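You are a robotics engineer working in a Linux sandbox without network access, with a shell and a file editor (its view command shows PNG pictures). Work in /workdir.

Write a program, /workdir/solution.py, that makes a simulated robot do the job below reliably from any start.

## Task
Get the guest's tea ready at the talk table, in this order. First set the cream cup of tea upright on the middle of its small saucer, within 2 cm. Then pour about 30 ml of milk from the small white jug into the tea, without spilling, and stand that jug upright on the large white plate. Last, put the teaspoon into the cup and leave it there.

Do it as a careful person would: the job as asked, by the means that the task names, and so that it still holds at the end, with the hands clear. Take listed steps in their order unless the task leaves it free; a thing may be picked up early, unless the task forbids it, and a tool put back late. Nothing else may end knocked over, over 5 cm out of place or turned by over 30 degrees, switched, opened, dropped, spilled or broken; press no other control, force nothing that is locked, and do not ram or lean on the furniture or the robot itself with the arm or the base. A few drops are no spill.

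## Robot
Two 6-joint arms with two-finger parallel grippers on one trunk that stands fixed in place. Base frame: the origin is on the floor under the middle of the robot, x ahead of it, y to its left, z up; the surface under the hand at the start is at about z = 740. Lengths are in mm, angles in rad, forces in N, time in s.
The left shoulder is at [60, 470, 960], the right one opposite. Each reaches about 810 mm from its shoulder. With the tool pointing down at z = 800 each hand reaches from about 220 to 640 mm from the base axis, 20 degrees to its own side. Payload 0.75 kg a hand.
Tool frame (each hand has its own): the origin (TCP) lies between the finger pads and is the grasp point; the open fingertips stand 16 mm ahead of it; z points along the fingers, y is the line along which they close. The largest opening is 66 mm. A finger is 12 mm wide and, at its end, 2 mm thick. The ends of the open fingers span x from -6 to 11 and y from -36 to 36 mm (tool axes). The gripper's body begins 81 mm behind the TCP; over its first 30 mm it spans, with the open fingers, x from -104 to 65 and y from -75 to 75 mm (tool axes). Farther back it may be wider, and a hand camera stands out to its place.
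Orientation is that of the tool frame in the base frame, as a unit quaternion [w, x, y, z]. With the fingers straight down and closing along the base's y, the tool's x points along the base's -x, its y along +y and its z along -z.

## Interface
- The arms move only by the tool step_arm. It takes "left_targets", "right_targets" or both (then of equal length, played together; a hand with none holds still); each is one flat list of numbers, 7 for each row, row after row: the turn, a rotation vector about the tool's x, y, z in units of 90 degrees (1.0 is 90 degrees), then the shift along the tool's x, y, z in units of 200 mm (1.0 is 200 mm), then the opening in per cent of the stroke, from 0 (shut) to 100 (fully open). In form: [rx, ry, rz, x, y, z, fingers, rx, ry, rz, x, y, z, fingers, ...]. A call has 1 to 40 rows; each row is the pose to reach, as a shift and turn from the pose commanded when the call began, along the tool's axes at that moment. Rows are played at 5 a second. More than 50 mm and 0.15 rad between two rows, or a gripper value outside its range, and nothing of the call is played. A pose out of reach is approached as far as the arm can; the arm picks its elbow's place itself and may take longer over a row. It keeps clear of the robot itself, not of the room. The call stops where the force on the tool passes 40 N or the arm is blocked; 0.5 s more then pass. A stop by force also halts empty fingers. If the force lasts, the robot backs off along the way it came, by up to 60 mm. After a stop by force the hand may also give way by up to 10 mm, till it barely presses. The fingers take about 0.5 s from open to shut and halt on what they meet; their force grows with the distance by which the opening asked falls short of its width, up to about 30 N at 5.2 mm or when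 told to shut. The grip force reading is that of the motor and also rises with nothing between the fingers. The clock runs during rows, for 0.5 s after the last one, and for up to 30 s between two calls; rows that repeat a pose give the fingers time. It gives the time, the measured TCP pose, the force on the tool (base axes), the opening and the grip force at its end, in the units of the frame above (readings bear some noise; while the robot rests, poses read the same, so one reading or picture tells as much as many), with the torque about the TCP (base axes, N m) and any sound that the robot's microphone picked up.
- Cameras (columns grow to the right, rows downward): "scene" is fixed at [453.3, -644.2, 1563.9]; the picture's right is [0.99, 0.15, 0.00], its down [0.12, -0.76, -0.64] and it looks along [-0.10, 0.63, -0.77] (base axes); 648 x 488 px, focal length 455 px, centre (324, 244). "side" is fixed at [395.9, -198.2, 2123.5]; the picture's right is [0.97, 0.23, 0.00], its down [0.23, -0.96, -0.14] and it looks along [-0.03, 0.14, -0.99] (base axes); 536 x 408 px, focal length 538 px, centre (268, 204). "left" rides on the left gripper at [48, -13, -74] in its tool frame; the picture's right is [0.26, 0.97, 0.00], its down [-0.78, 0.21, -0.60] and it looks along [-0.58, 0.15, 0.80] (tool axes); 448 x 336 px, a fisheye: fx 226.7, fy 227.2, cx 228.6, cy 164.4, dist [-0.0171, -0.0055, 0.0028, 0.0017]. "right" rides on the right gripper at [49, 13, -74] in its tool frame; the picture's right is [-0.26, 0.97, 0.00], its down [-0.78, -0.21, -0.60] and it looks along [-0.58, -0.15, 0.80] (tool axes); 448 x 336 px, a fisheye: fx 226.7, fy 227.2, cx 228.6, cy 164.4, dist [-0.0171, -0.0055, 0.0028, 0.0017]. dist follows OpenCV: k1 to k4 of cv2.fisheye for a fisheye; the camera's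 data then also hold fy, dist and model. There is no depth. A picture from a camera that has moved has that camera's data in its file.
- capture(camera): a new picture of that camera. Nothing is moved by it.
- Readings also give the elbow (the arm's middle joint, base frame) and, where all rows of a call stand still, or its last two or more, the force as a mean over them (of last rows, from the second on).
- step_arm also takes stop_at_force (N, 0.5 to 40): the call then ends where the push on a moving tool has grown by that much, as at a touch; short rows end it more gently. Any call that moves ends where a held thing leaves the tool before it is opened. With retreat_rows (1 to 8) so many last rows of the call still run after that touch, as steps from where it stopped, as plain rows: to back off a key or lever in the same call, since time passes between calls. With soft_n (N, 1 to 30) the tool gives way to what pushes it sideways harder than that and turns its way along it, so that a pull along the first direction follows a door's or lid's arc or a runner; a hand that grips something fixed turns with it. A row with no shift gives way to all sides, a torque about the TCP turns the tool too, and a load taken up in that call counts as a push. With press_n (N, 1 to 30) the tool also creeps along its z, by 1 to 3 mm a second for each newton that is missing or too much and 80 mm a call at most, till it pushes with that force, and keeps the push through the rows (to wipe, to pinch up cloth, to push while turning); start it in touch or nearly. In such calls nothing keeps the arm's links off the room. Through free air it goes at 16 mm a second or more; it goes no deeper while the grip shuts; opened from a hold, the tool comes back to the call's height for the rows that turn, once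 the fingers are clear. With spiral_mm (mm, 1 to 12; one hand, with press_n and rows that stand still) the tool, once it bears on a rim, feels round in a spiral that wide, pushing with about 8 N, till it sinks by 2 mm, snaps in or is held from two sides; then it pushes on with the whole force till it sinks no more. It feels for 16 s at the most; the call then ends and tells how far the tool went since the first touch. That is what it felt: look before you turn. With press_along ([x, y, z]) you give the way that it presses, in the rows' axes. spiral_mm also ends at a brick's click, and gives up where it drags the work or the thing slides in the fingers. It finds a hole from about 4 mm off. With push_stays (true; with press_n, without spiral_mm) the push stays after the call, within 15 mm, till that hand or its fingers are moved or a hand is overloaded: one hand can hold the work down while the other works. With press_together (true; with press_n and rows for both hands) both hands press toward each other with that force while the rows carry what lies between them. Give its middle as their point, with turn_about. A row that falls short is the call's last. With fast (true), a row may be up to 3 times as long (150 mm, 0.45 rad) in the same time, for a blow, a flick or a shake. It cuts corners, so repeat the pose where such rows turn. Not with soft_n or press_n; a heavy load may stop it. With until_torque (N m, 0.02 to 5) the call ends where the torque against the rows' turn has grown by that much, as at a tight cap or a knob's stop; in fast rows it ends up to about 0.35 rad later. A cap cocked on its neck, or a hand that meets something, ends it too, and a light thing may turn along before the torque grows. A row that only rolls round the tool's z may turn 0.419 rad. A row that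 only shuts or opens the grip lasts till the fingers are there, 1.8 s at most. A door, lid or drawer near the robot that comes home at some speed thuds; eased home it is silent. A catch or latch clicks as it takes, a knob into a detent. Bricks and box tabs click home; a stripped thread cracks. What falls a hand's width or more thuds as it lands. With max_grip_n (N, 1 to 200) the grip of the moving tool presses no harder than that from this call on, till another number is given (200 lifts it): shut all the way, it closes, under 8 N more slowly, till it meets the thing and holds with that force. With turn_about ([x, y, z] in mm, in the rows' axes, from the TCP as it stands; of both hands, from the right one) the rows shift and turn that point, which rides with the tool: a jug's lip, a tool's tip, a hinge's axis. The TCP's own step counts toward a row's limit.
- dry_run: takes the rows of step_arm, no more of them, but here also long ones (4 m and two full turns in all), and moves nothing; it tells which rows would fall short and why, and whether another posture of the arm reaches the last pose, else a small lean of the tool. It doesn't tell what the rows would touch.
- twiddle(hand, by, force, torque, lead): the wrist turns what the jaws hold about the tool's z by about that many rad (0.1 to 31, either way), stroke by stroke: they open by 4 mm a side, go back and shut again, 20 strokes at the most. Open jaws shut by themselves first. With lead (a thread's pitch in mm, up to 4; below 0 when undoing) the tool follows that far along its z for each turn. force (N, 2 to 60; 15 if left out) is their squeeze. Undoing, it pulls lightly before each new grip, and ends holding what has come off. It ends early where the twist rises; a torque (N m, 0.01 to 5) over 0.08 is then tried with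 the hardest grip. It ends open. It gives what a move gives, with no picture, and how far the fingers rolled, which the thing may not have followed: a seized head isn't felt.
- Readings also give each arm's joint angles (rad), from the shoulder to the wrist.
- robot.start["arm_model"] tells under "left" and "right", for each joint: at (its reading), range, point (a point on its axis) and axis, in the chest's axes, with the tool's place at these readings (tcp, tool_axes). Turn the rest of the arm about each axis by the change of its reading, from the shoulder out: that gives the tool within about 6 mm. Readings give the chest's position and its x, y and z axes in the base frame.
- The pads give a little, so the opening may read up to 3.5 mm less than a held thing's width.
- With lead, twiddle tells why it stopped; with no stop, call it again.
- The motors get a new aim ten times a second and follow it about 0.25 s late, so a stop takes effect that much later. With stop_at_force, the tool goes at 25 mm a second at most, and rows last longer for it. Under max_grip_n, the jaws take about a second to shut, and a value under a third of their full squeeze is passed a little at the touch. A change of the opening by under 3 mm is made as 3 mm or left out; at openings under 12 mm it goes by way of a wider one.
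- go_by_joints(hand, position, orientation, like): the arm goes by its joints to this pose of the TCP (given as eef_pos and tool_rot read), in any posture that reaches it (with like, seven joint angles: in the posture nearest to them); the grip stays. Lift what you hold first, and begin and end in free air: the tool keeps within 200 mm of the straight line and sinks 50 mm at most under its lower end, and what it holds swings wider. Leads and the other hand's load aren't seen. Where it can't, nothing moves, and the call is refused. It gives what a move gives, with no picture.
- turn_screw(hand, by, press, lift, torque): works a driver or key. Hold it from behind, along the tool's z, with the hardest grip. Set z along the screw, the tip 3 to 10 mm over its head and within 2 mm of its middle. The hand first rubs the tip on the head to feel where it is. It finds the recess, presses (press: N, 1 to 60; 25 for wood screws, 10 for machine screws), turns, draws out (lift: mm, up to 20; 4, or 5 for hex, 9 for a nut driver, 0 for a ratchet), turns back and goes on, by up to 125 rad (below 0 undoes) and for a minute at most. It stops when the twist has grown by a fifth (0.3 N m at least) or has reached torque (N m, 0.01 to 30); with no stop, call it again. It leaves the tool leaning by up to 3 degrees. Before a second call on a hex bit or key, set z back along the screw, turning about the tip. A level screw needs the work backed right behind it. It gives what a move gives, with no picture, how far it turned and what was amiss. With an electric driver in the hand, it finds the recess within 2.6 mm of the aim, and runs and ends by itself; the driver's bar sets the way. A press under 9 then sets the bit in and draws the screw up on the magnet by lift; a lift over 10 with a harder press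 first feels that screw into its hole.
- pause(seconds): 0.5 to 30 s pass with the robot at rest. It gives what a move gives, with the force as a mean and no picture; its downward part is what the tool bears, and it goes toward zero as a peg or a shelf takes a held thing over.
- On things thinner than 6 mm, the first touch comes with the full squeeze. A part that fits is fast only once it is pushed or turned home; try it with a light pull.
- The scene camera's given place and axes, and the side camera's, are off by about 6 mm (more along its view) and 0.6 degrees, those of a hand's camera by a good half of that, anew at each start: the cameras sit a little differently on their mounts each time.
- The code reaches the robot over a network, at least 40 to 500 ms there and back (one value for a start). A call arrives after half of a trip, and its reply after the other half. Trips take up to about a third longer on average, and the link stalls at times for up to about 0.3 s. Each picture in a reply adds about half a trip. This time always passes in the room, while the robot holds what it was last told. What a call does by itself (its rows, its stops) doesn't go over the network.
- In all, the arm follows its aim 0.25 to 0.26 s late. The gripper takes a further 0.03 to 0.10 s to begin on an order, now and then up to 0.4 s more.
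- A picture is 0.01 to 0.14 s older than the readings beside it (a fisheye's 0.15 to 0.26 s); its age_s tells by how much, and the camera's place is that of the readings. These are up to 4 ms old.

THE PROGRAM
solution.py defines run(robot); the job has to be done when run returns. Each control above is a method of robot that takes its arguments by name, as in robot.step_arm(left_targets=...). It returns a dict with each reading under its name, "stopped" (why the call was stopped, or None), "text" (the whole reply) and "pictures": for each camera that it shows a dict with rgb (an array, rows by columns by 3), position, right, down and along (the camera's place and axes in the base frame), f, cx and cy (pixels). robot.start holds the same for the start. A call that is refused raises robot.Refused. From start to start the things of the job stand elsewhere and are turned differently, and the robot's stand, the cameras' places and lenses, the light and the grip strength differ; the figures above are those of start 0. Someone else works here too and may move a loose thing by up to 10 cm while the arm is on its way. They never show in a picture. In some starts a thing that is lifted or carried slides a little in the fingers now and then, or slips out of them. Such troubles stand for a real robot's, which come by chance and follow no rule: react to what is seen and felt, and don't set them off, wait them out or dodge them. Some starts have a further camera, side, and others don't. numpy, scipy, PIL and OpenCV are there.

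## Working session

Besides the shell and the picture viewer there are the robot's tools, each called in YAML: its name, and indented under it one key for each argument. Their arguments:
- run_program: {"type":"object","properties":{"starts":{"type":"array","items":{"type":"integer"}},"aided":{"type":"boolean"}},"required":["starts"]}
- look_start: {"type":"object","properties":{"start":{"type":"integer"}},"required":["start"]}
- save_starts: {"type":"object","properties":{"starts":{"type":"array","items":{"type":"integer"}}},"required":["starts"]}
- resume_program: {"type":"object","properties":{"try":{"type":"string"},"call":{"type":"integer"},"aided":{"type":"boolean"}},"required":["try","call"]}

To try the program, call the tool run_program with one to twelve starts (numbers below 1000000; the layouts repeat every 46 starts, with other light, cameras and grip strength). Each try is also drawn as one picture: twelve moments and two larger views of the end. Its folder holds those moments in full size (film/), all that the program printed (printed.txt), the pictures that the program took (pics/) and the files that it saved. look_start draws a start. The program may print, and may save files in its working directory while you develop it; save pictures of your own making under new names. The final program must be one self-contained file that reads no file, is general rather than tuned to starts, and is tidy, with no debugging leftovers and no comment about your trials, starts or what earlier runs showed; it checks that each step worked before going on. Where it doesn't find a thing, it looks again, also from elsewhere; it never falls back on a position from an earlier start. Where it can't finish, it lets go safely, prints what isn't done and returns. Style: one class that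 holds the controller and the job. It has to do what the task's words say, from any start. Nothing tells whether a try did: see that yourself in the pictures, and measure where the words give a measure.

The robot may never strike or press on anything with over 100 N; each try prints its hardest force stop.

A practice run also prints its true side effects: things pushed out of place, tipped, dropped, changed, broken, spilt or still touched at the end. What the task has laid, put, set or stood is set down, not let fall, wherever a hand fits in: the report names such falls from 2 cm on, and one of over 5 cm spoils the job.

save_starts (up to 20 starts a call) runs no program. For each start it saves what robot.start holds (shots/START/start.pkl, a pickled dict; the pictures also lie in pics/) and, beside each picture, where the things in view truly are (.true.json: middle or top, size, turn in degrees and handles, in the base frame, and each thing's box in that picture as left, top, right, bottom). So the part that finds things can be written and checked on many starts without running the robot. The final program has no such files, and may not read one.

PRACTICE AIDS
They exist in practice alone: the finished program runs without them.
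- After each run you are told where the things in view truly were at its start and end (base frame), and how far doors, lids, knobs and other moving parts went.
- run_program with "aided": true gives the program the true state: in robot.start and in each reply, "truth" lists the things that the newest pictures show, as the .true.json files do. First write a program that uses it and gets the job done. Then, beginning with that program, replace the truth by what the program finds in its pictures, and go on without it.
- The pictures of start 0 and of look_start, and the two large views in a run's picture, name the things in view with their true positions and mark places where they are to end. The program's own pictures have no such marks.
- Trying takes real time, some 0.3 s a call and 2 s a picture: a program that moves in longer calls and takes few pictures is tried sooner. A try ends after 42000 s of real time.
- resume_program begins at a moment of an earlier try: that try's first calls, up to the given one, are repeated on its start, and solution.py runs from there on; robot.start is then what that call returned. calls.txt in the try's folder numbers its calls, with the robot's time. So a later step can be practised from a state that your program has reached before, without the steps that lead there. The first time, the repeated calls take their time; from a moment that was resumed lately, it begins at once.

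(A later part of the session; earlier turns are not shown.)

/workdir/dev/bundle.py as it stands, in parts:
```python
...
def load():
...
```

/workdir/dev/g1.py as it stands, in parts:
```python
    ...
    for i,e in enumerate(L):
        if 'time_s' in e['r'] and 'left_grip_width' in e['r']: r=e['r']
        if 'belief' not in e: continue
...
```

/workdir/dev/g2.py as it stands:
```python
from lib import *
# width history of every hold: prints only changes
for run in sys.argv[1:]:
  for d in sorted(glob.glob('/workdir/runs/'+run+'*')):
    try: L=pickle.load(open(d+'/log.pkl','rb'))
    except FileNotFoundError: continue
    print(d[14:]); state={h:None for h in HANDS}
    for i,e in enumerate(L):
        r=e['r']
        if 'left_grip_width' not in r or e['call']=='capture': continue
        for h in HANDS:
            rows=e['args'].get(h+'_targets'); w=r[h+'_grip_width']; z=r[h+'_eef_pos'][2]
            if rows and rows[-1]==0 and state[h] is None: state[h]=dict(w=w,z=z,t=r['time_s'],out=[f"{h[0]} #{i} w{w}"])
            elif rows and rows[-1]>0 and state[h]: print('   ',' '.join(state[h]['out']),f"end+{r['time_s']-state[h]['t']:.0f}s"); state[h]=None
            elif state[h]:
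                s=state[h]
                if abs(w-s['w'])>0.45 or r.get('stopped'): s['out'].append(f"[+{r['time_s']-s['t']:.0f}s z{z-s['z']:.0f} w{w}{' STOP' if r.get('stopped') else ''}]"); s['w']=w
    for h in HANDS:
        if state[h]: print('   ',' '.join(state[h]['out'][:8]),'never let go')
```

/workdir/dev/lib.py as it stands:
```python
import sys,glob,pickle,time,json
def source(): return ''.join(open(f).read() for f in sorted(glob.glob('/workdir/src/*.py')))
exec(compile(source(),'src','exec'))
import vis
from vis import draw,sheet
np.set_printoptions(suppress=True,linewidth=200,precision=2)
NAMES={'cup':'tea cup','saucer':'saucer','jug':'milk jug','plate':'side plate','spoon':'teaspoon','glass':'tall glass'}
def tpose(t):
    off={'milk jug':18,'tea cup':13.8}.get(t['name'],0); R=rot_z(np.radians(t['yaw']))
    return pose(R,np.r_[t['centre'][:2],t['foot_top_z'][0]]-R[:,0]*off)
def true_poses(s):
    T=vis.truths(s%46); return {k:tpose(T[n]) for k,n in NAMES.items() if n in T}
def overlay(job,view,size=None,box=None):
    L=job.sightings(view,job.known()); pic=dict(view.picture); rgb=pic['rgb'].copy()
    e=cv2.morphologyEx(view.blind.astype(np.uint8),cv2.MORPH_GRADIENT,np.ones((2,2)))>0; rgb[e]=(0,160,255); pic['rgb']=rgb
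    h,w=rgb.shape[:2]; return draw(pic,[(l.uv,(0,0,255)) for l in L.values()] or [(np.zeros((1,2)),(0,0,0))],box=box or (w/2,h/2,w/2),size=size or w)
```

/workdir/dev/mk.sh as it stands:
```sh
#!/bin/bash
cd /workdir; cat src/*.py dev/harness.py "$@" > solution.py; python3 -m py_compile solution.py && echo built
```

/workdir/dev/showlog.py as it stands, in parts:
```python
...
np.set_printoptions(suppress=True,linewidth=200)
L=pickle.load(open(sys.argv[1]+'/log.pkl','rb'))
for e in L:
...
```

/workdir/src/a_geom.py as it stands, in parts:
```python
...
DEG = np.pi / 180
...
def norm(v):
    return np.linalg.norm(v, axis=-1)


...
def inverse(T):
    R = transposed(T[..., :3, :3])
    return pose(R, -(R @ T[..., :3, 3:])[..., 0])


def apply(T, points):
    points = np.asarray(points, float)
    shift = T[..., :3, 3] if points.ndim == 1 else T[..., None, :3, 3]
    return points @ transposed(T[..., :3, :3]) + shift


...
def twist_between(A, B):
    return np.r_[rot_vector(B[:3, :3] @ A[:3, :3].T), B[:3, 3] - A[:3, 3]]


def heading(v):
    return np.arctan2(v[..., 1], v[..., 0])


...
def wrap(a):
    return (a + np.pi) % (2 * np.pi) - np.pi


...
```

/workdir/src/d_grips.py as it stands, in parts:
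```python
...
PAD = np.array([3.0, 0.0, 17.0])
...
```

View /workdir/runs/038_start111/film.png

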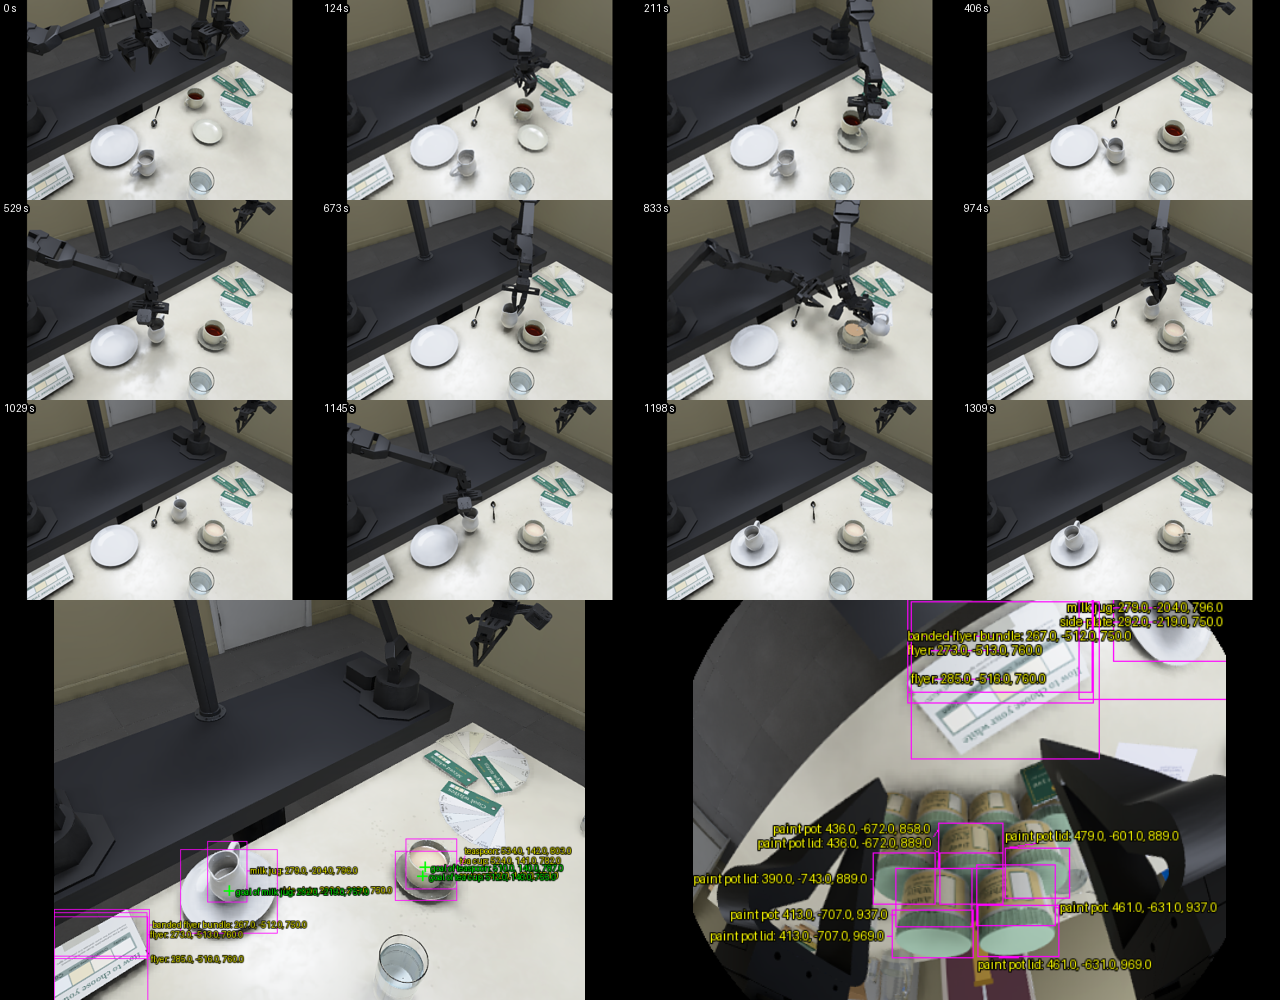

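```bash
cd /workdir; export OMP_NUM_THREADS=1; dev/mk.sh; free -m | head -2; nproc
```

```text
built
               total        used        free      shared  buff/cache   available
Mem:            3984         335        3438          13         435        3649
1
```

run_program:
  starts: [113,114,115,116,117,118]
  aided: true

```text
start 113: the program ran to its end; ended at 666 s after 300 calls; force stops 0; side effects: none; picture: runs/042_start113/film.png
truly, at the start (base frame, mm): tea cup middle [493.0, 136.0, 777.0], turned -90.0 degrees; saucer middle [479.0, -62.0, 751.0], turned 86.0 degrees; milk jug middle [623.0, -250.0, 790.0], turned -103.0 degrees; side plate middle [431.0, -318.0, 750.0], turned 159.0 degrees; teaspoon middle [336.0, -16.0, 747.0], turned -71.0 degrees; mixed whites fan deck cover middle [407.0, 365.0, 747.0], turned to 0.0 degrees (shut 0.0, open 360.0); salt colour leaf middle [407.0, 364.0, 747.0], turned to 0.0 degrees (shut 0.0, open 360.0); snow colour leaf middle [407.0, 364.0, 746.0], turned to 0.0 degrees (shut 0.0, open 360.0); chalk colour leaf middle [407.0, 364.0, 744.0], turned to 0.0 degrees (shut 0.0, open 360.0); almond colour leaf middle [407.0, 364.0, 743.0], turned to 0.0 degrees (shut 0.0, open 360.0); oat milk colour leaf middle [407.0, 364.0, 742.0], turned to 0.0 degrees (shut 0.0, open 360.0); mixed whites fan deck middle [407.0, 365.0, 745.0], turned 180.0 degrees; paper colour leaf middle [524.0, 301.0, 743.0], turned to 0.0 degrees (shut 0.0, open 360.0); dove colour leaf middle [536.0, 288.0, 742.0], turned to 0.0 degrees (shut 0.0, open 360.0); cool whites fan deck cover middle [517.0, 318.0, 743.0], turned to 0.0 degrees (shut 0.0, open 360.0); mist colour leaf middle [550.0,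 278.0, 742.0], turned to 0.0 degrees (shut 0.0, open 360.0)
truly, at the end (base frame, mm): tea cup middle [484.0, -71.0, 782.0], turned -60.0 degrees; saucer middle [479.0, -62.0, 751.0], turned 86.0 degrees; milk jug middle [447.0, -330.0, 796.0], turned -46.0 degrees; side plate middle [431.0, -318.0, 750.0], turned 159.0 degrees; teaspoon middle [481.0, -29.0, 807.0], turned -90.0 degrees; flyer middle [373.0, -613.0, 760.0], its own corners [[322.0, -507.0, 760.0], [319.0, -717.0, 760.0], [424.0, -719.0, 760.0], [427.0, -509.0, 760.0]], 100% lying open; flyer middle [385.0, -616.0, 760.0], its own corners [[330.0, -512.0, 760.0], [335.0, -722.0, 760.0], [440.0, -720.0, 760.0], [435.0, -510.0, 760.0]], 100% lying open; banded flyer bundle middle [367.0, -612.0, 750.0], turned -90.0 degrees; linen colour leaf middle [379.0, 493.0, 742.0], turned to -0.0 degrees (shut 0.0, open 360.0); oat milk colour leaf middle [372.0, 476.0, 741.0], turned to -0.0 degrees (shut 0.0, open 360.0); butter colour leaf middle [392.0, 508.0, 742.0], turned to -0.0 degrees (shut 0.0, open 360.0); ivory colour leaf middle [370.0, 457.0, 741.0], turned to -0.0 degrees (shut 0.0, open 360.0); almond colour leaf middle [411.0, 519.0, 742.0], turned to -0.0 degrees (shut 0.0, open 360.0); shell colour leaf middle [433.0, 523.0, 742.0], turned to -0.0 degrees (shut 0.0, open 360.0); pearl colour leaf middle [456.0, 518.0, 743.0], turned to 0.0 degrees (shut 0.0, open 360.0); paint pot lid middle [561.0, -731.0, 969.0], turned -96.0 degrees
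truly, parts that move: mixed whites fan deck cover turns from 0 (shut) to 360 (open) degrees: 0 at the start, 0 to 0 on the way, 0 at the end; salt colour leaf turns from 0 (shut) to 360 (open) degrees: 0 at the start, 0 to 0 on the way, 0 at the end; snow colour leaf turns from 0 (shut) to 360 (open) degrees: 0 at the start, 0 to 0 on the way, -0 at the end; chalk colour leaf turns from 0 (shut) to 360 (open) degrees: 0 at the start, 0 to 0 on the way, 0 at the end; almond colour leaf turns from 0 (shut) to 360 (open) degrees: 0 at the start, 0 to 0 on the way, -0 at the end; oat milk colour leaf turns from 0 (shut) to 360 (open) degrees: 0 at the start, 0 to 0 on the way, -0 at the end; paper colour leaf turns from 0 (shut) to 360 (open) degrees: 0 at the start, 0 to 0 on the way, 0 at the end; dove colour leaf turns from 0 (shut) to 360 (open) degrees: 0 at the start, 0 to 0 on the way, 0 at the end
HITCH 241 the spoon is not where it was seen
poured 28.6 real 1816s cpu 91s

start 114: the program ran to its end; ended at 948 s after 515 calls; force stops 0; side effects: none; picture: runs/042_start114/film.png
truly, at the start (base frame, mm): tea cup middle [353.0, 183.0, 777.0], turned -90.0 degrees; saucer middle [582.0, 43.0, 751.0], turned -176.0 degrees; milk jug middle [548.0, -209.0, 790.0], turned 162.0 degrees; side plate middle [334.0, -229.0, 750.0], turned -92.0 degrees; teaspoon middle [299.0, 7.0, 747.0], turned 121.0 degrees; dove colour leaf middle [486.0, 388.0, 742.0], turned to 0.0 degrees (shut 0.0, open 360.0); mist colour leaf middle [500.0, 378.0, 742.0], turned to 0.0 degrees (shut 0.0, open 360.0); paper colour leaf middle [474.0, 401.0, 743.0], turned to 0.0 degrees (shut 0.0, open 360.0); salt colour leaf middle [516.0, 373.0, 742.0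], turned to 0.0 degrees (shut 0.0, open 360.0); cool whites fan deck cover middle [467.0, 418.0, 743.0], turned to 0.0 degrees (shut 0.0, open 360.0); mixed whites fan deck cover middle [357.0, 465.0, 747.0], turned to 0.0 degrees (shut 0.0, open 360.0); snow colour leaf middle [357.0, 465.0, 746.0], turned to 0.0 degrees (shut 0.0, open 360.0); cool whites fan deck middle [467.0, 418.0, 743.0], turned -165.0 degrees; chalk colour leaf middle [357.0, 465.0, 744.0], turned to 0.0 degrees (shut 0.0, open 360.0); almond colour leaf middle [357.0, 465.0, 743.0], turned to 0.0 degrees (shut 0.0, open 360.0); oat milk colour leaf middle [357.0, 465.0, 742.0], turned to 0.0 degrees (shut 0.0, open 360.0)
truly, at the end (base frame, mm): tea cup middle [593.0, 38.0, 782.0], turned -31.0 degrees; saucer middle [582.0, 43.0, 751.0], turned -176.0 degrees; milk jug middle [336.0, -247.0, 796.0], turned -89.0 degrees; side plate middle [334.0, -229.0, 750.0], turned -92.0 degrees; teaspoon middle [606.0, 37.0, 805.0], turned 165.0 degrees; paint pot lid middle [463.0, -707.0, 969.0], turned -110.0 degrees; paint pot lid middle [511.0, -631.0, 969.0], turned -96.0 degrees; paint pot middle [463.0, -707.0, 937.0], turned -110.0 degrees; flyer middle [323.0, -513.0, 760.0], its own corners [[272.0, -407.0, 760.0], [269.0, -617.0, 760.0], [374.0, -619.0, 760.0], [377.0, -409.0, 760.0]], 100% lying open; flyer middle [335.0, -516.0, 760.0], its own corners [[280.0, -412.0, 760.0], [285.0, -622.0, 760.0], [390.0, -620.0, 760.0], [385.0, -410.0, 760.0]], 100% lying open; paint pot middle [511.0, -631.0, 937.0], turned -96.0 degrees; banded flyer bundle middle [317.0, -512.0, 750.0], turned -89.0 degrees; paint pot lid middle [486.0, -672.0, 889.0], turned -109.0 degrees; paint pot lid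 middle [440.0, -743.0, 889.0], turned -98.0 degrees; ivory colour leaf middle [320.0, 557.0, 741.0], turned to -0.0 degrees (shut 0.0, open 360.0); oat milk colour leaf middle [322.0, 576.0, 741.0], turned to -0.0 degrees (shut 0.0, open 360.0)
truly, parts that move: dove colour leaf turns from 0 (shut) to 360 (open) degrees: 0 at the start, 0 to 0 on the way, 0 at the end; mist colour leaf turns from 0 (shut) to 360 (open) degrees: 0 at the start, 0 to 0 on the way, 0 at the end; paper colour leaf turns from 0 (shut) to 360 (open) degrees: 0 at the start, 0 to 0 on the way, 0 at the end; salt colour leaf turns from 0 (shut) to 360 (open) degrees: 0 at the start, 0 to 0 on the way, 0 at the end; cool whites fan deck cover turns from 0 (shut) to 360 (open) degrees: 0 at the start, 0 to 0 on the way, 0 at the end; mixed whites fan deck cover turns from 0 (shut) to 360 (open) degrees: 0 at the start, 0 to 0 on the way, 0 at the end; snow colour leaf turns from 0 (shut) to 360 (open) degrees: 0 at the start, 0 to 0 on the way, 0 at the end; chalk colour leaf turns from 0 (shut) to 360 (open) degrees: 0 at the start, 0 to 0 on the way, 0 at the end
poured 28.2 real 2142s cpu 175s

start 115: the program ran to its end; ended at 643 s after 350 calls; force stops 0; side effects: none; picture: runs/042_start115/film.png
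truly, at the start (base frame, mm): tea cup middle [424.0, 151.0, 777.0], turned -90.0 degrees; saucer middle [440.0, -22.0, 751.0], turned -10.0 degrees; milk jug middle [577.0, -297.0, 790.0], turned -137.0 degrees; side plate middle [344.0, -246.0, 750.0], turned -95.0 degrees; teaspoon middle [308.0, 78.0, 747.0], turned 79.0 degrees; dove colour leaf middle [486.0, 338.0, 742.0], turned to 0.0 degrees (shut 0.0, open 360.0); mist colour leaf middle [500.0, 328.0, 742.0], turned to 0.0 degrees (shut 0.0, open 360.0); paper colour leaf middle [474.0, 351.0, 743.0], turned to 0.0 degrees (shut 0.0, open 360.0); salt colour leaf middle [516.0, 323.0, 742.0], turned to 0.0 degrees (shut 0.0, open 360.0); cool whites fan deck cover middle [467.0, 368.0, 743.0], turned to 0.0 degrees (shut 0.0, open 360.0); mixed whites fan deck cover middle [357.0, 415.0, 747.0], turned to 0.0 degrees (shut 0.0, open 360.0); salt colour leaf middle [357.0, 414.0, 747.0], turned to 0.0 degrees (shut 0.0, open 360.0); snow colour leaf middle [357.0, 414.0, 746.0], turned to 0.0 degrees (shut 0.0, open 360.0); chalk colour leaf middle [357.0, 414.0, 744.0], turned to 0.0 degrees (shut 0.0, open 360.0); almond colour leaf middle [357.0, 414.0, 743.0], turned to 0.0 degrees (shut 0.0, open 360.0); oat milk colour leaf middle [357.0, 414.0, 742.0], turned to 0.0 degrees (shut 0.0, open 360.0)
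truly, at the end (base frame, mm): tea cup middle [445.0, -34.0, 782.0], turned -62.0 degrees; saucer middle [440.0, -22.0, 751.0], turned -10.0 degrees; milk jug middle [362.0, -246.0, 796.0], turned -14.0 degrees; side plate middle [344.0, -246.0, 750.0], turned -95.0 degrees; teaspoon middle [439.0, -48.0, 804.0], turned 90.0 degrees; flyer middle [323.0, -563.0, 760.0], its own corners [[272.0, -457.0, 760.0], [269.0, -667.0, 760.0], [374.0, -669.0, 760.0], [377.0, -459.0, 760.0]], 100% lying open; flyer middle [335.0, -566.0, 760.0], its own corners [[280.0, -462.0, 760.0], [285.0, -672.0, 760.0], [390.0, -670.0, 760.0], [385.0, -460.0, 760.0]], 100% lying open; banded flyer bundle middle [317.0, -562.0, 750.0], turned -90.0 degrees; paint pot lid middle [511.0, -681.0, 969.0], turned -96.0 degrees; paint pot lid middle [463.0, -757.0, 969.0], turned -110.0 degrees; linen colour leaf middle [329.0, 543.0, 742.0], turned to -0.0 degrees (shut 0.0, open 360.0); oat milk colour leaf middle [322.0, 526.0, 741.0], turned to -0.0 degrees (shut 0.0, open 360.0); paint pot middle [511.0, -681.0, 937.0], turned -96.0 degrees; butter colour leaf middle [342.0, 558.0, 742.0], turned to -0.0 degrees (shut 0.0, open 360.0); ivory colour leaf middle [320.0, 507.0, 741.0], turned to -0.0 degrees (shut 0.0, open 360.0); paint pot middle [463.0, -757.0, 937.0], turned -110.0 degrees
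truly, parts that move: dove colour leaf turns from 0 (shut) to 360 (open) degrees: 0 at the start, 0 to 0 on the way, 0 at the end; mist colour leaf turns from 0 (shut) to 360 (open) degrees: 0 at the start, 0 to 0 on the way, 0 at the end; paper colour leaf turns from 0 (shut) to 360 (open) degrees: 0 at the start, 0 to 0 on the way, 0 at the end; salt colour leaf turns from 0 (shut) to 360 (open) degrees: 0 at the start, 0 to 0 on the way, 0 at the end; cool whites fan deck cover turns from 0 (shut) to 360 (open) degrees: 0 at the start, 0 to 0 on the way, 0 at the end; mixed whites fan deck cover turns from 0 (shut) to 360 (open) degrees: 0 at the start, 0 to 0 on the way, 0 at the end; salt colour leaf turns from 0 (shut) to 360 (open) degrees: 0 at the start, 0 to 0 on the way, 0 at the end; snow colour leaf turns from 0 (shut) to 360 (open) degrees: 0 at the start, 0 to 0 on the way, -0 at the end
poured 28.8 real 1763s cpu 89s

start 116: the program ran to its end; ended at 920 s after 457 calls; force stops 0; side effects: milk jug tipped; spilled 128 ml or g; something was spilt; picture: runs/042_start116/film.png
truly, at the start (base frame, mm): tea cup middle [335.0, 214.0, 777.0], turned -90.0 degrees; saucer middle [534.0, 154.0, 751.0], turned -119.0 degrees; milk jug middle [635.0, -251.0, 790.0], turned 25.0 degrees; side plate middle [420.0, -188.0, 750.0], turned -176.0 degrees; teaspoon middle [353.0, 66.0, 747.0], turned 26.0 degrees; mixed whites fan deck cover middle [407.0, 465.0, 747.0], turned to 0.0 degrees (shut 0.0, open 360.0); salt colour leaf middle [407.0, 464.0, 747.0], turned to 0.0 degrees (shut 0.0, open 360.0); paper colour leaf middle [525.0, 401.0, 743.0], turned to 0.0 degrees (shut 0.0, open 360.0); dove colour leaf middle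 [536.0, 388.0, 742.0], turned to 0.0 degrees (shut 0.0, open 360.0); snow colour leaf middle [407.0, 464.0, 746.0], turned to 0.0 degrees (shut 0.0, open 360.0); frost colour leaf middle [407.0, 465.0, 746.0], turned to 0.0 degrees (shut 0.0, open 360.0); chalk colour leaf middle [407.0, 464.0, 744.0], turned to 0.0 degrees (shut 0.0, open 360.0); wool colour leaf middle [407.0, 465.0, 745.0], turned to 0.0 degrees (shut 0.0, open 360.0); cool whites fan deck cover middle [517.0, 418.0, 743.0], turned to 0.0 degrees (shut 0.0, open 360.0); almond colour leaf middle [407.0, 464.0, 743.0], turned to 0.0 degrees (shut 0.0, open 360.0); shell colour leaf middle [407.0, 465.0, 743.0], turned to 0.0 degrees (shut 0.0, open 360.0)
truly, at the end (base frame, mm): tea cup middle [528.0, 143.0, 782.0], turned -120.0 degrees; saucer middle [534.0, 154.0, 751.0], turned -119.0 degrees; milk jug middle [665.0, 317.0, 769.0], turned -42.0 degrees; side plate middle [420.0, -188.0, 750.0], turned -176.0 degrees; teaspoon middle [353.0, 66.0, 747.0], turned 26.0 degrees; paint pot lid middle [513.0, -707.0, 969.0], turned -110.0 degrees; flyer middle [373.0, -513.0, 760.0], its own corners [[322.0, -407.0, 760.0], [319.0, -617.0, 760.0], [424.0, -619.0, 760.0], [427.0, -409.0, 760.0]], 100% lying open; flyer middle [385.0, -516.0, 760.0], its own corners [[330.0, -412.0, 760.0], [335.0, -622.0, 760.0], [440.0, -620.0, 760.0], [435.0, -410.0, 760.0]], 100% lying open; banded flyer bundle middle [367.0, -512.0, 750.0], turned -90.0 degrees; ivory colour leaf middle [370.0, 557.0, 741.0], turned to -0.0 degrees (shut 0.0, open 360.0); oat milk colour leaf middle [372.0, 576.0, 741.0], turned to -0.0 degrees (shut 0.0, open 360.0); paint pot middle [513.0, -707.0, 937.0], turned -110.0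 degrees; linen colour leaf middle [379.0, 593.0, 742.0], turned to -0.0 degrees (shut 0.0, open 360.0); paint pot lid middle [561.0, -631.0, 969.0], turned -96.0 degrees; paint pot lid middle [490.0, -743.0, 889.0], turned -98.0 degrees; paint pot middle [561.0, -631.0, 937.0], turned -96.0 degrees
truly, parts that move: mixed whites fan deck cover turns from 0 (shut) to 360 (open) degrees: 0 at the start, 0 to 0 on the way, 0 at the end; salt colour leaf turns from 0 (shut) to 360 (open) degrees: 0 at the start, 0 to 0 on the way, 0 at the end; paper colour leaf turns from 0 (shut) to 360 (open) degrees: 0 at the start, 0 to 0 on the way, 0 at the end; dove colour leaf turns from 0 (shut) to 360 (open) degrees: 0 at the start, 0 to 0 on the way, 0 at the end; snow colour leaf turns from 0 (shut) to 360 (open) degrees: 0 at the start, 0 to 0 on the way, -0 at the end; frost colour leaf turns from 0 (shut) to 360 (open) degrees: 0 at the start, -1.5 to 0 on the way, 0 at the end; chalk colour leaf turns from 0 (shut) to 360 (open) degrees: 0 at the start, 0 to 0 on the way, 0 at the end; wool colour leaf turns from 0 (shut) to 360 (open) degrees: 0 at the start, 0 to 0 on the way, 0 at the end
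HITCH 272 the jug slid in the fingers
HITCH 379 the left arm stopped: stopped in row 18 (left hand): the held thing left the tool; the commanded pose is now the measured one
Not done, as the jug was not found: pour 30 ml of milk into the tea; stand the jug on the plate; put the spoon into the cup; leave all in its place.
poured 0.2 real 1868s cpu 173s

start 117: the program ran to its end; ended at 548 s after 279 calls; force stops 0; side effects: none; picture: runs/042_start117/film.png
truly, at the start (base frame, mm): tea cup middle [259.0, 144.0, 777.0], turned -90.0 degrees; saucer middle [405.0, -29.0, 751.0], turned 179.0 degrees; milk jug middle [475.0, -178.0, 790.0], turned -104.0 degrees; side plate middle [310.0, -250.0, 750.0], turned -90.0 degrees; teaspoon middle [243.0, -65.0, 747.0], turned 124.0 degrees; dove colour leaf middle [436.0, 338.0, 742.0], turned to 0.0 degrees (shut 0.0, open 360.0); mist colour leaf middle [450.0, 328.0, 742.0], turned to 0.0 degrees (shut 0.0, open 360.0); paper colour leaf middle [424.0, 351.0, 743.0], turned to 0.0 degrees (shut 0.0, open 360.0); salt colour leaf middle [466.0, 323.0, 742.0], turned to 0.0 degrees (shut 0.0, open 360.0); cool whites fan deck cover middle [417.0, 368.0, 743.0], turned to 0.0 degrees (shut 0.0, open 360.0); cloud colour leaf middle [484.0, 322.0, 741.0], turned to 0.0 degrees (shut 0.0, open 360.0); cool whites fan deck middle [417.0, 368.0, 743.0], turned -165.0 degrees; frost colour leaf middle [500.0, 326.0, 741.0], turned to -0.0 degrees (shut 0.0, open 360.0); snow colour leaf middle [515.0, 335.0, 741.0], turned to -0.0 degrees (shut 0.0, open 360.0); mixed whites fan deck cover middle [307.0, 415.0, 747.0], turned to 0.0 degrees (shut 0.0, open 360.0); salt colour leaf middle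 [307.0, 414.0, 747.0], turned to 0.0 degrees (shut 0.0, open 360.0)
truly, at the end (base frame, mm): tea cup middle [414.0, -39.0, 782.0], turned -45.0 degrees; saucer middle [405.0, -29.0, 751.0], turned 179.0 degrees; milk jug middle [326.0, -240.0, 796.0], turned 29.0 degrees; side plate middle [310.0, -250.0, 750.0], turned -90.0 degrees; teaspoon middle [431.0, -21.0, 805.0], turned -167.0 degrees; paint pot lid middle [461.0, -681.0, 969.0], turned -96.0 degrees; paint pot lid middle [413.0, -757.0, 969.0], turned -110.0 degrees; paint pot middle [461.0, -681.0, 937.0], turned -96.0 degrees; paint pot middle [413.0, -757.0, 937.0], turned -110.0 degrees; flyer middle [273.0, -563.0, 760.0], its own corners [[222.0, -457.0, 760.0], [219.0, -667.0, 760.0], [324.0, -669.0, 760.0], [327.0, -459.0, 760.0]], 100% lying open; flyer middle [285.0, -566.0, 760.0], its own corners [[230.0, -462.0, 760.0], [235.0, -672.0, 760.0], [340.0, -670.0, 760.0], [335.0, -460.0, 760.0]], 100% lying open; paint pot lid middle [436.0, -722.0, 889.0], turned -109.0 degrees; paint pot lid middle [479.0, -651.0, 889.0], turned -92.0 degrees; banded flyer bundle middle [267.0, -562.0, 750.0], turned -90.0 degrees; butter colour leaf middle [292.0, 558.0, 742.0], turned to -0.0 degrees (shut 0.0, open 360.0); linen colour leaf middle [279.0, 543.0, 742.0], turned to -0.0 degrees (shut 0.0, open 360.0)
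truly, parts that move: dove colour leaf turns from 0 (shut) to 360 (open) degrees: 0 at the start, 0 to 0 on the way, 0 at the end; mist colour leaf turns from 0 (shut) to 360 (open) degrees: 0 at the start, 0 to 0 on the way, 0 at the end; paper colour leaf turns from 0 (shut) to 360 (open) degrees: 0 at the start, 0 to 0 on the way, 0 at the end; salt colour leaf turns from 0 (shut) to 360 (open) degrees: 0 at the start, 0 to 0 on the way, 0 at the end; cool whites fan deck cover turns from 0 (shut) to 360 (open) degrees: 0 at the start, 0 to 0 on the way, 0 at the end; cloud colour leaf turns from 0 (shut) to 360 (open) degrees: 0 at the start, 0 to 0 on the way, 0 at the end; frost colour leaf turns from 0 (shut) to 360 (open) degrees: -0 at the start, -0 to -0 on the way, -0 at the end; snow colour leaf turns from 0 (shut) to 360 (open) degrees: -0 at the start, -0 to -0 on the way, -0 at the end
poured 27.4 real 1642s cpu 79s

start 118: the program ran to its end; ended at 816 s after 438 calls; force stops 0; side effects: none; picture: runs/042_start118/film.png
truly, at the start (base frame, mm): tea cup middle [330.0, 141.0, 777.0], turned -90.0 degrees; saucer middle [553.0, 19.0, 751.0], turned -140.0 degrees; milk jug middle [588.0, -243.0, 790.0], turned -5.0 degrees; side plate middle [348.0, -284.0, 750.0], turned 123.0 degrees; teaspoon middle [292.0, -51.0, 747.0], turned -98.0 degrees; dove colour leaf middle [486.0, 338.0, 742.0], turned to 0.0 degrees (shut 0.0, open 360.0); mist colour leaf middle [500.0, 328.0, 742.0], turned to 0.0 degrees (shut 0.0, open 360.0); paper colour leaf middle [474.0, 351.0, 743.0], turned to 0.0 degrees (shut 0.0, open 360.0); salt colour leaf middle [516.0, 323.0, 742.0], turned to 0.0 degrees (shut 0.0, open 360.0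); cool whites fan deck cover middle [467.0, 368.0, 743.0], turned to 0.0 degrees (shut 0.0, open 360.0); cloud colour leaf middle [533.0, 322.0, 741.0], turned to 0.0 degrees (shut 0.0, open 360.0); cool whites fan deck middle [467.0, 368.0, 743.0], turned -165.0 degrees; salt colour leaf middle [357.0, 415.0, 747.0], turned to 0.0 degrees (shut 0.0, open 360.0); mixed whites fan deck cover middle [357.0, 415.0, 747.0], turned to 0.0 degrees (shut 0.0, open 360.0); snow colour leaf middle [357.0, 415.0, 746.0], turned to 0.0 degrees (shut 0.0, open 360.0); chalk colour leaf middle [357.0, 415.0, 744.0], turned to 0.0 degrees (shut 0.0, open 360.0)
truly, at the end (base frame, mm): tea cup middle [562.0, 11.0, 782.0], turned -36.0 degrees; saucer middle [553.0, 19.0, 751.0], turned -140.0 degrees; milk jug middle [340.0, -266.0, 796.0], turned 119.0 degrees; side plate middle [348.0, -284.0, 750.0], turned 123.0 degrees; teaspoon middle [578.0, 17.0, 805.0], turned 179.0 degrees; flyer middle [323.0, -563.0, 760.0], its own corners [[272.0, -457.0, 760.0], [269.0, -667.0, 760.0], [374.0, -669.0, 760.0], [377.0, -459.0, 760.0]], 100% lying open; flyer middle [335.0, -566.0, 760.0], its own corners [[280.0, -462.0, 760.0], [285.0, -672.0, 760.0], [390.0, -670.0, 760.0], [385.0, -460.0, 760.0]], 100% lying open; banded flyer bundle middle [317.0, -562.0, 750.0], turned -89.0 degrees; paint pot lid middle [511.0, -681.0, 969.0], turned -96.0 degrees; paint pot lid middle [463.0, -757.0, 969.0], turned -110.0 degrees; linen colour leaf middle [329.0, 543.0, 742.0], turned to -0.0 degrees (shut 0.0, open 360.0); oat milk colour leaf middle [322.0, 526.0, 741.0], turned to -0.0 degrees (shut 0.0, open 360.0); paint pot middle [511.0, -681.0, 937.0], turned -96.0 degrees; butter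 colour leaf middle [342.0, 558.0, 742.0], turned to -0.0 degrees (shut 0.0, open 360.0); ivory colour leaf middle [320.0, 507.0, 741.0], turned to -0.0 degrees (shut 0.0, open 360.0); paint pot middle [463.0, -757.0, 937.0], turned -110.0 degrees
truly, parts that move: dove colour leaf turns from 0 (shut) to 360 (open) degrees: 0 at the start, 0 to 0 on the way, 0 at the end; mist colour leaf turns from 0 (shut) to 360 (open) degrees: 0 at the start, 0 to 0 on the way, 0 at the end; paper colour leaf turns from 0 (shut) to 360 (open) degrees: 0 at the start, 0 to 0 on the way, 0 at the end; salt colour leaf turns from 0 (shut) to 360 (open) degrees: 0 at the start, 0 to 0 on the way, 0 at the end; cool whites fan deck cover turns from 0 (shut) to 360 (open) degrees: 0 at the start, 0 to 0 on the way, 0 at the end; cloud colour leaf turns from 0 (shut) to 360 (open) degrees: 0 at the start, 0 to 0 on the way, 0 at the end; salt colour leaf turns from 0 (shut) to 360 (open) degrees: 0 at the start, 0 to 0 on the way, 0 at the end; mixed whites fan deck cover turns from 0 (shut) to 360 (open) degrees: 0 at the start, 0 to 0 on the way, 0 at the end
poured 30.6 real 2133s cpu 134s
```

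```bash
cd /workdir; grep -E 'PICK|CARRY|RELAY' runs/042_start116/trace.txt | cut -c1-100;  awk '($1>=195 && $1<=385)' runs/042_start116/trace.txt | grep -v ' side \| scene \| confirm' | cut -c1-140; cd dev; export OMP_NUM_THREADS=1; python3 g2.py 042
```

```text
9 PICK cup left sector-103 az170 pitch80 xz-0.2 risk0
37 CARRY cup [528.5 150.5 770.9] risk0
68 RELAY jug
68 PICK jug right sector69 az-10 pitch60 xz-0.5 risk1
103 RELAY jug
103 CARRY jug [460. -20. 760.] risk6
122 RELAY jug
122 PICK jug right sector69 az-10 pitch60 xz-0.5 risk1
150 RELAY jug
150 CARRY jug [460. -20. 760.] risk8
183 PICK jug left sector-52 az-130 pitch55 xz-0.6 risk2
211 CARRY jug [499.3 271.6 767.3] risk3
294 PICK jug left sector32 az-50 pitch70 xz-0.3 risk0
325 CARRY jug [468.7 259.4 767.5] risk0
344 PICK jug left sector46 az-40 pitch80 xz-0.2 risk0
368 CARRY jug [468.6 259.5 767.5] risk0
202 left pick sau45 jug43 pla54 | jug [467.1  -0.3 790.5] y75 t0.1 | d[-3.9 -2.3  0.5] y75 t0 w30.4
207 left check_hold cup52 sau40 jug45 pla58 | jug [468.6   4.8 802.8] y74 t4.0 | d[-4.4 -3.2 -0.2] y74 t5 w5.4
211 CARRY jug [499.3 271.6 767.3] risk3
215 left check_hold cup55 sau17 jug42 pla54 | jug [422.7  72.5 813.8] y71 t3.8 | d[-4.3 -3.5 -0.2] y72 t4 w5.4
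223 left check_hold cup56 sau45 jug42 pla51 spo53 | jug [402.2 136.5 818.7] y69 t4.7 | d[-3.8 -3.5 -0.3] y70 t5 w5.1
231 left check_hold cup48 sau40 jug41 pla56 spo61 | jug [420.  204.6 808.1] y66 t3.4 | d[-4.  -3.4  0.1] y67 t4 w5.1
239 left check_hold jug51 pla63 spo70 gla15 | jug [509.9 285.7 814.5] y62 t3.1 | d[-3.1 -3.3  0.5] y62 t3 w5.1
248 left check_hold cup67 sau19 jug43 pla56 gla28 | jug [575.9 233.6 854.1] y60 t34.2 | d[-5.1 -2.4  0.1] y61 t34 w5.1
252 right pour_watched cup50 sau54 jug31 spo38 gla25 | jug [576.7 234.2 853.6] y60 t34.1 | d[-4.3 -1.8 -0.4] y61 t34 w65.8
252 TEA 43.56 ml0.0 tilt34.0 far254 el25 t473.0
259 left check_hold cup67 sau15 jug46 pla56 gla33 | jug [573.7 228.2 856.7] y59 t41.2 | d[-5.3 -2.8 -0.3] y61 t41 w5.1
261 right measure cup45 sau50 jug31 spo34 gla27 | jug [573.9 228.7 856. ] y59 t41.1 | d[-5.1 -2.3 -1. ] y61 t41 w65.8
261 TEA 43.61 ml0.2 tilt41.1 far254 el25 t491.7
267 left check_hold cup61 sau15 jug48 pla57 gla30 | jug [579.2 220.6 852.8] y67 t38.0 | d[-4.8 -2.4 -1.2] y68 t39 w4.0
271 HITCH the jug slid in the fingers
273 left check_hold cup53 jug45 pla40 spo71 gla42 | jug [508.6 288.9 815.9] y59 t4.0 | d[-3.4 -4.1 -0.1] y60 t2 w4.0
280 left check_hold cup43 jug42 pla53 spo71 gla37 | jug [513.2 292.2 790.6] y59 t3.6 | d[-2.8 -3.8 -0.4] y60 t1 w4.0
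285 left set_down cup69 sau17 jug52 pla56 gla32 | jug [513.2 293.9 790.4] y60 t0.8 | d[-3.8 -2.1  0.4] y60 t0 w66.0
294 FOUND ['scene'] [0.69] cup [524.3 139.9 781.6] y-118 t0.2 | d[-3.7 -3.1 -0.4] y-120 t0
294 PICK jug left sector32 az-50 pitch70 xz-0.3 risk0
312 left pick cup57 sau54 jug41 | jug [513.  293.2 789.6] y60 t0.5 | d[-4.  -2.8 -0.4] y60 t0 w30.0
321 left check_hold cup65 sau49 jug45 | jug [512.6 294.  812. ] y62 t0.6 | d[-4.4 -4.   0. ] y65 t2 w4.0
325 CARRY jug [468.7 259.4 767.5] risk0
329 left check_hold cup59 sau53 jug51 gla41 | jug [503.5 285.8 794.3] y51 t6.7 | d[-3.5 -3.2  0.3] y50 t6 w2.5
336 left check_hold cup58 sau64 jug52 gla43 | jug [506.  291.4 789.9] y50 t0.8 | d[-4.  -2.6 -0.1] y50 t1 w2.7
341 left set_down cup69 sau24 jug56 | jug [504.9 291.6 789.9] y50 t0.4 | d[-4.1 -3.4 -0.1] y50 t0 w65.7
344 PICK jug left sector46 az-40 pitch80 xz-0.2 risk0
359 left pick cup58 sau57 jug40 | jug [504.8 291.5 789.5] y50 t0.3 | d[-4.2 -3.5 -0.5] y50 t0 w29.7
364 left check_hold cup65 sau56 jug45 | jug [503.4 293.9 807.7] y51 t0.8 | d[-4.6 -4.1 -0.3] y51 t2 w4.3
368 CARRY jug [468.6 259.5 767.5] risk0
372 left check_hold cup58 sau41 jug51 gla39 | jug [481.8 267.9 817. ] y30 t0.3 | d[-4.2 -3.1 -1. ] y29 t1 w4.3
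378 STOP stopped in row 18 (left hand): the held thing left the tool; the commanded pose is now the measured one
378 HITCH the left arm stopped: stopped in row 18 (left hand): the held thing left the tool; the commanded pose is now the measured one
042_start113
    l #18 w5.5 end+65s
    r #96 w5.5 [+158s z67 w4.7] end+260s
    r #268 w6.6 end+46s
042_start114
    l #18 w5.8 [+4s z24 w5.3] end+98s
    r #121 w5.8 end+120s
    l #229 w5.9 [+192s z42 w5.4] end+270s
    r #411 w5.9 end+52s
    l #479 w6.6 end+46s
042_start115
    l #22 w4.2 [+44s z10 w3.6] end+48s
    r #92 w4.4 [+17s z22 w6.7] [+18s z22 w3.6] end+28s
    r #142 w4.6 [+25s z29 w3.4] end+37s
    r #194 w4.0 end+186s
    l #318 w6.5 end+40s
042_start116
    l #29 w4.8 end+41s
    r #95 w5.2 [+3s z18 w4.6] [+30s z21 w2.7] end+41s
    r #142 w5.2 end+52s
    l #203 w5.7 [+25s z30 w5.1] [+108s z64 w4.0] end+151s
    l #317 w4.0 [+14s z26 w2.5] end+26s
    l #360 w4.3 [+31s z67 w0.0 STOP] end+32s
042_start117
    l #19 w5.0 end+56s
    r #81 w4.7 end+251s
    r #242 w6.5 end+51s
042_start118
    l #23 w5.3 end+51s
    r #95 w4.5 end+49s
    l #158 w6.2 [+131s z52 w5.6] end+255s
    r #324 w5.6 [+3s z24 w5.0] [+43s z34 w4.5] end+64s
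    l #400 w6.7 end+47s
```

```bash
cd /workdir/dev; export OMP_NUM_THREADS=1; cat > s2.py <<'E'
from lib import *
# pinch point in the vessel's frame (depth below rim, way round) and turn in the hand, at each change
for run in sys.argv[1:]:
  for d in sorted(glob.glob('/workdir/runs/'+run+'*')):
    try: L=pickle.load(open(d+'/log.pkl','rb'))
    except Exception: continue
    last=None
    for i,e in enumerate(L):
        if 'left_grip_width' in e['r']: r=e['r']
        if e.get('tag')=='pick' and 'belief' in e:
            h=e['args']['camera']; n=min(('cup','jug','spoon'),key=lambda n:norm(e['poses'][n][:3,3]-e['poses'][h][:3,3]) if n in e['poses'] else 1e9); G0=inverse(e['poses'][h])@e['poses'][n]; last=None
            if n!='spoon': print(); print(d[14:].replace('_start','_'),n,f"d{(100 if n=='jug' else 72.4)-apply(inverse(G0),PAD)[2]:.0f} lean{np.arccos(-G0[2,2])/DEG:.0f}",end=' ')
        if e.get('tag')=='check_hold' and 'belief' in e and n!='spoon' and e['args']['camera']==h:
            G=inverse(e['poses'][h])@e['poses'][n]; p=apply(inverse(G),PAD); w=twist_between(G0,G)[:3]/DEG; dep=(100 if n=='jug' else 72.4)-p[2]; arc=wrap(heading(p)-heading(apply(inverse(G0),PAD)))*norm(p[:2])
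            if last is None or abs(dep-last[0])>2.5 or norm(w-last[1])>4 or abs(arc-last[2])>3: print(f"[#{i} d{dep:.0f} a{arc:.0f} r{w[0]:.0f},{w[1]:.0f},{w[2]:.0f} w{r[h+'_grip_width']}"+(f" F{r[h+'_finger_force']:.0f}" if last is None else '')+']',end=' '); last=dep,w,arc
    del L
E
python3 s2.py 042 037
```

```text
042_113 cup d17 lean40 [#22 d18 a2 r2,-1,-3 w5.5 F33] 
042_113 jug d17 lean35 [#100 d17 a0 r4,-3,-2 w5.5 F33] [#177 d17 a-1 r4,-7,0 w4.7] [#202 d17 a-1 r6,-12,3 w4.3] 
042_114 cup d17 lean40 [#22 d17 a-1 r-2,-1,3 w5.3 F34] [#54 d15 a2 r2,-1,6 w5.3] [#62 d15 a-1 r-1,-2,3 w5.3] 
042_114 jug d20 lean30 [#126 d21 a-1 r-1,-2,-1 w5.5 F32] 
042_114 jug d15 lean40 [#233 d15 a-0 r-4,-4,3 w5.5 F33] 
042_114 jug d17 lean41 [#415 d14 a1 r2,-3,-3 w5.6 F33] 
042_115 cup d20 lean31 [#27 d21 a0 r-0,0,0 w4.2 F33] 
042_115 jug d24 lean0 [#97 d22 a-1 r2,0,-1 w4.0 F33] [#105 d8 a-1 r6,2,-1 w3.6] 
042_115 jug d24 lean20 [#146 d25 a-2 r0,-0,1 w4.6 F33] [#162 d6 a-0 r5,-6,4 w3.4] [#169 d6 a0 r3,-2,5 w3.4] 
042_115 jug d23 lean10 [#198 d24 a-0 r1,-0,2 w4.0 F33] 
042_116 cup d25 lean10 [#33 d23 a0 r-3,-0,1 w4.5 F33] 
042_116 jug d22 lean30 [#99 d18 a-1 r-1,-2,1 w4.6 F33] [#107 d-2 a0 r-2,2,0 w2.7] 
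042_116 jug d19 lean30 [#146 d17 a0 r-2,-1,1 w4.8 F33] 
042_116 jug d18 lean35 [#207 d17 a-1 r-3,-2,4 w5.4 F33] [#267 d16 a2 r-6,-19,-3 w4.0] 
042_116 jug d24 lean20 [#321 d22 a1 r0,-2,-2 w4.0 F33] [#329 d0 a-2 r-8,-3,-5 w2.5] [#336 d0 a-2 r-3,-1,-6 w2.7] 
042_116 jug d24 lean10 [#364 d24 a0 r-1,-0,-0 w4.3 F33] 
042_117 cup d24 lean20 [#23 d24 a0 r5,-1,0 w4.7 F26] 
042_117 jug d24 lean10 [#86 d25 a0 r1,-0,2 w4.7 F26] 
042_118 cup d17 lean41 [#27 d17 a0 r1,-1,-1 w5.0 F30] 
042_118 jug d24 lean20 [#99 d25 a-2 r-0,-1,1 w4.5 F31] [#124 d25 a-2 r1,-5,3 w4.2] 
042_118 jug d19 lean36 [#162 d18 a3 r-1,-3,5 w5.9 F31] 
042_118 jug d20 lean34 [#328 d17 a-1 r-2,-3,1 w5.0 F31] 
037_106 cup d18 lean41 [#28 d16 a1 r-2,-2,2 w5.2 F26] 
037_106 jug d23 lean20 [#84 d25 a0 r2,0,4 w4.6 F26] [#129 d24 a-2 r-2,1,3 w4.6] [#156 d25 a1 r-1,-0,6 w4.4] 
```

```bash
cd /workdir/dev; export OMP_NUM_THREADS=1; cat c2.py; python3 c2.py 042_start116 "[321,329,364,372]" jug 75 400 4 raw
```

```text
from lib import *
# c2.py RUN "idx" thing half size cols [raw]: crops about a thing
L=pickle.load(open(glob.glob('/workdir/runs/'+sys.argv[1]+'*')[0]+'/log.pkl','rb')); P=[i for i,e in enumerate(L) if e['call']=='capture']
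tags=lambda *t,cam=None:[i for i in P if L[i].get('tag') in t and cam in(None,L[i]['args']['camera'])]
o=[]; half=float(sys.argv[4]); size=int(sys.argv[5])
for i in eval(sys.argv[2]):
    e=L[i]; pic=list(e['r']['pictures'].values())[0]; c=apply(e["poses"].get(sys.argv[3],L[eval(sys.argv[2])[0]]["poses"].get(sys.argv[3])),[0,0,{'cup':55,'jug':55}.get(sys.argv[3],5)]); u=project(pic,e['eye'],c); h=half*pic['f']/norm(c-e['eye'][:3,3]); k=size/2/h
    R=np.eye(2)
    if 'dist' in pic and abs(e['eye'][2,2])<.97: d=unit(project(pic,e['eye'],c+UP)-u); R=np.array([[-d[1],d[0]],[-d[0],-d[1]]])
    M=np.c_[k*R,size/2-k*R@u]; im=cv2.warpAffine(pic['rgb'][:,:,::-1].copy(),M,(size,size),flags=cv2.INTER_CUBIC)
    if len(sys.argv)<8:
        for l in e['lines'].values():
            for x in l@M[:,:2].T+M[:,2]: cv2.circle(im,tuple(np.round(x*16).astype(int).tolist()),18,(0,200,0),-1,cv2.LINE_AA,4)
    cv2.putText(im,f"{i} {e['args']['camera']}",(5,15),0,0.5,(0,0,255),1); o.append(im)
sheet(o,int(sys.argv[6]))
```

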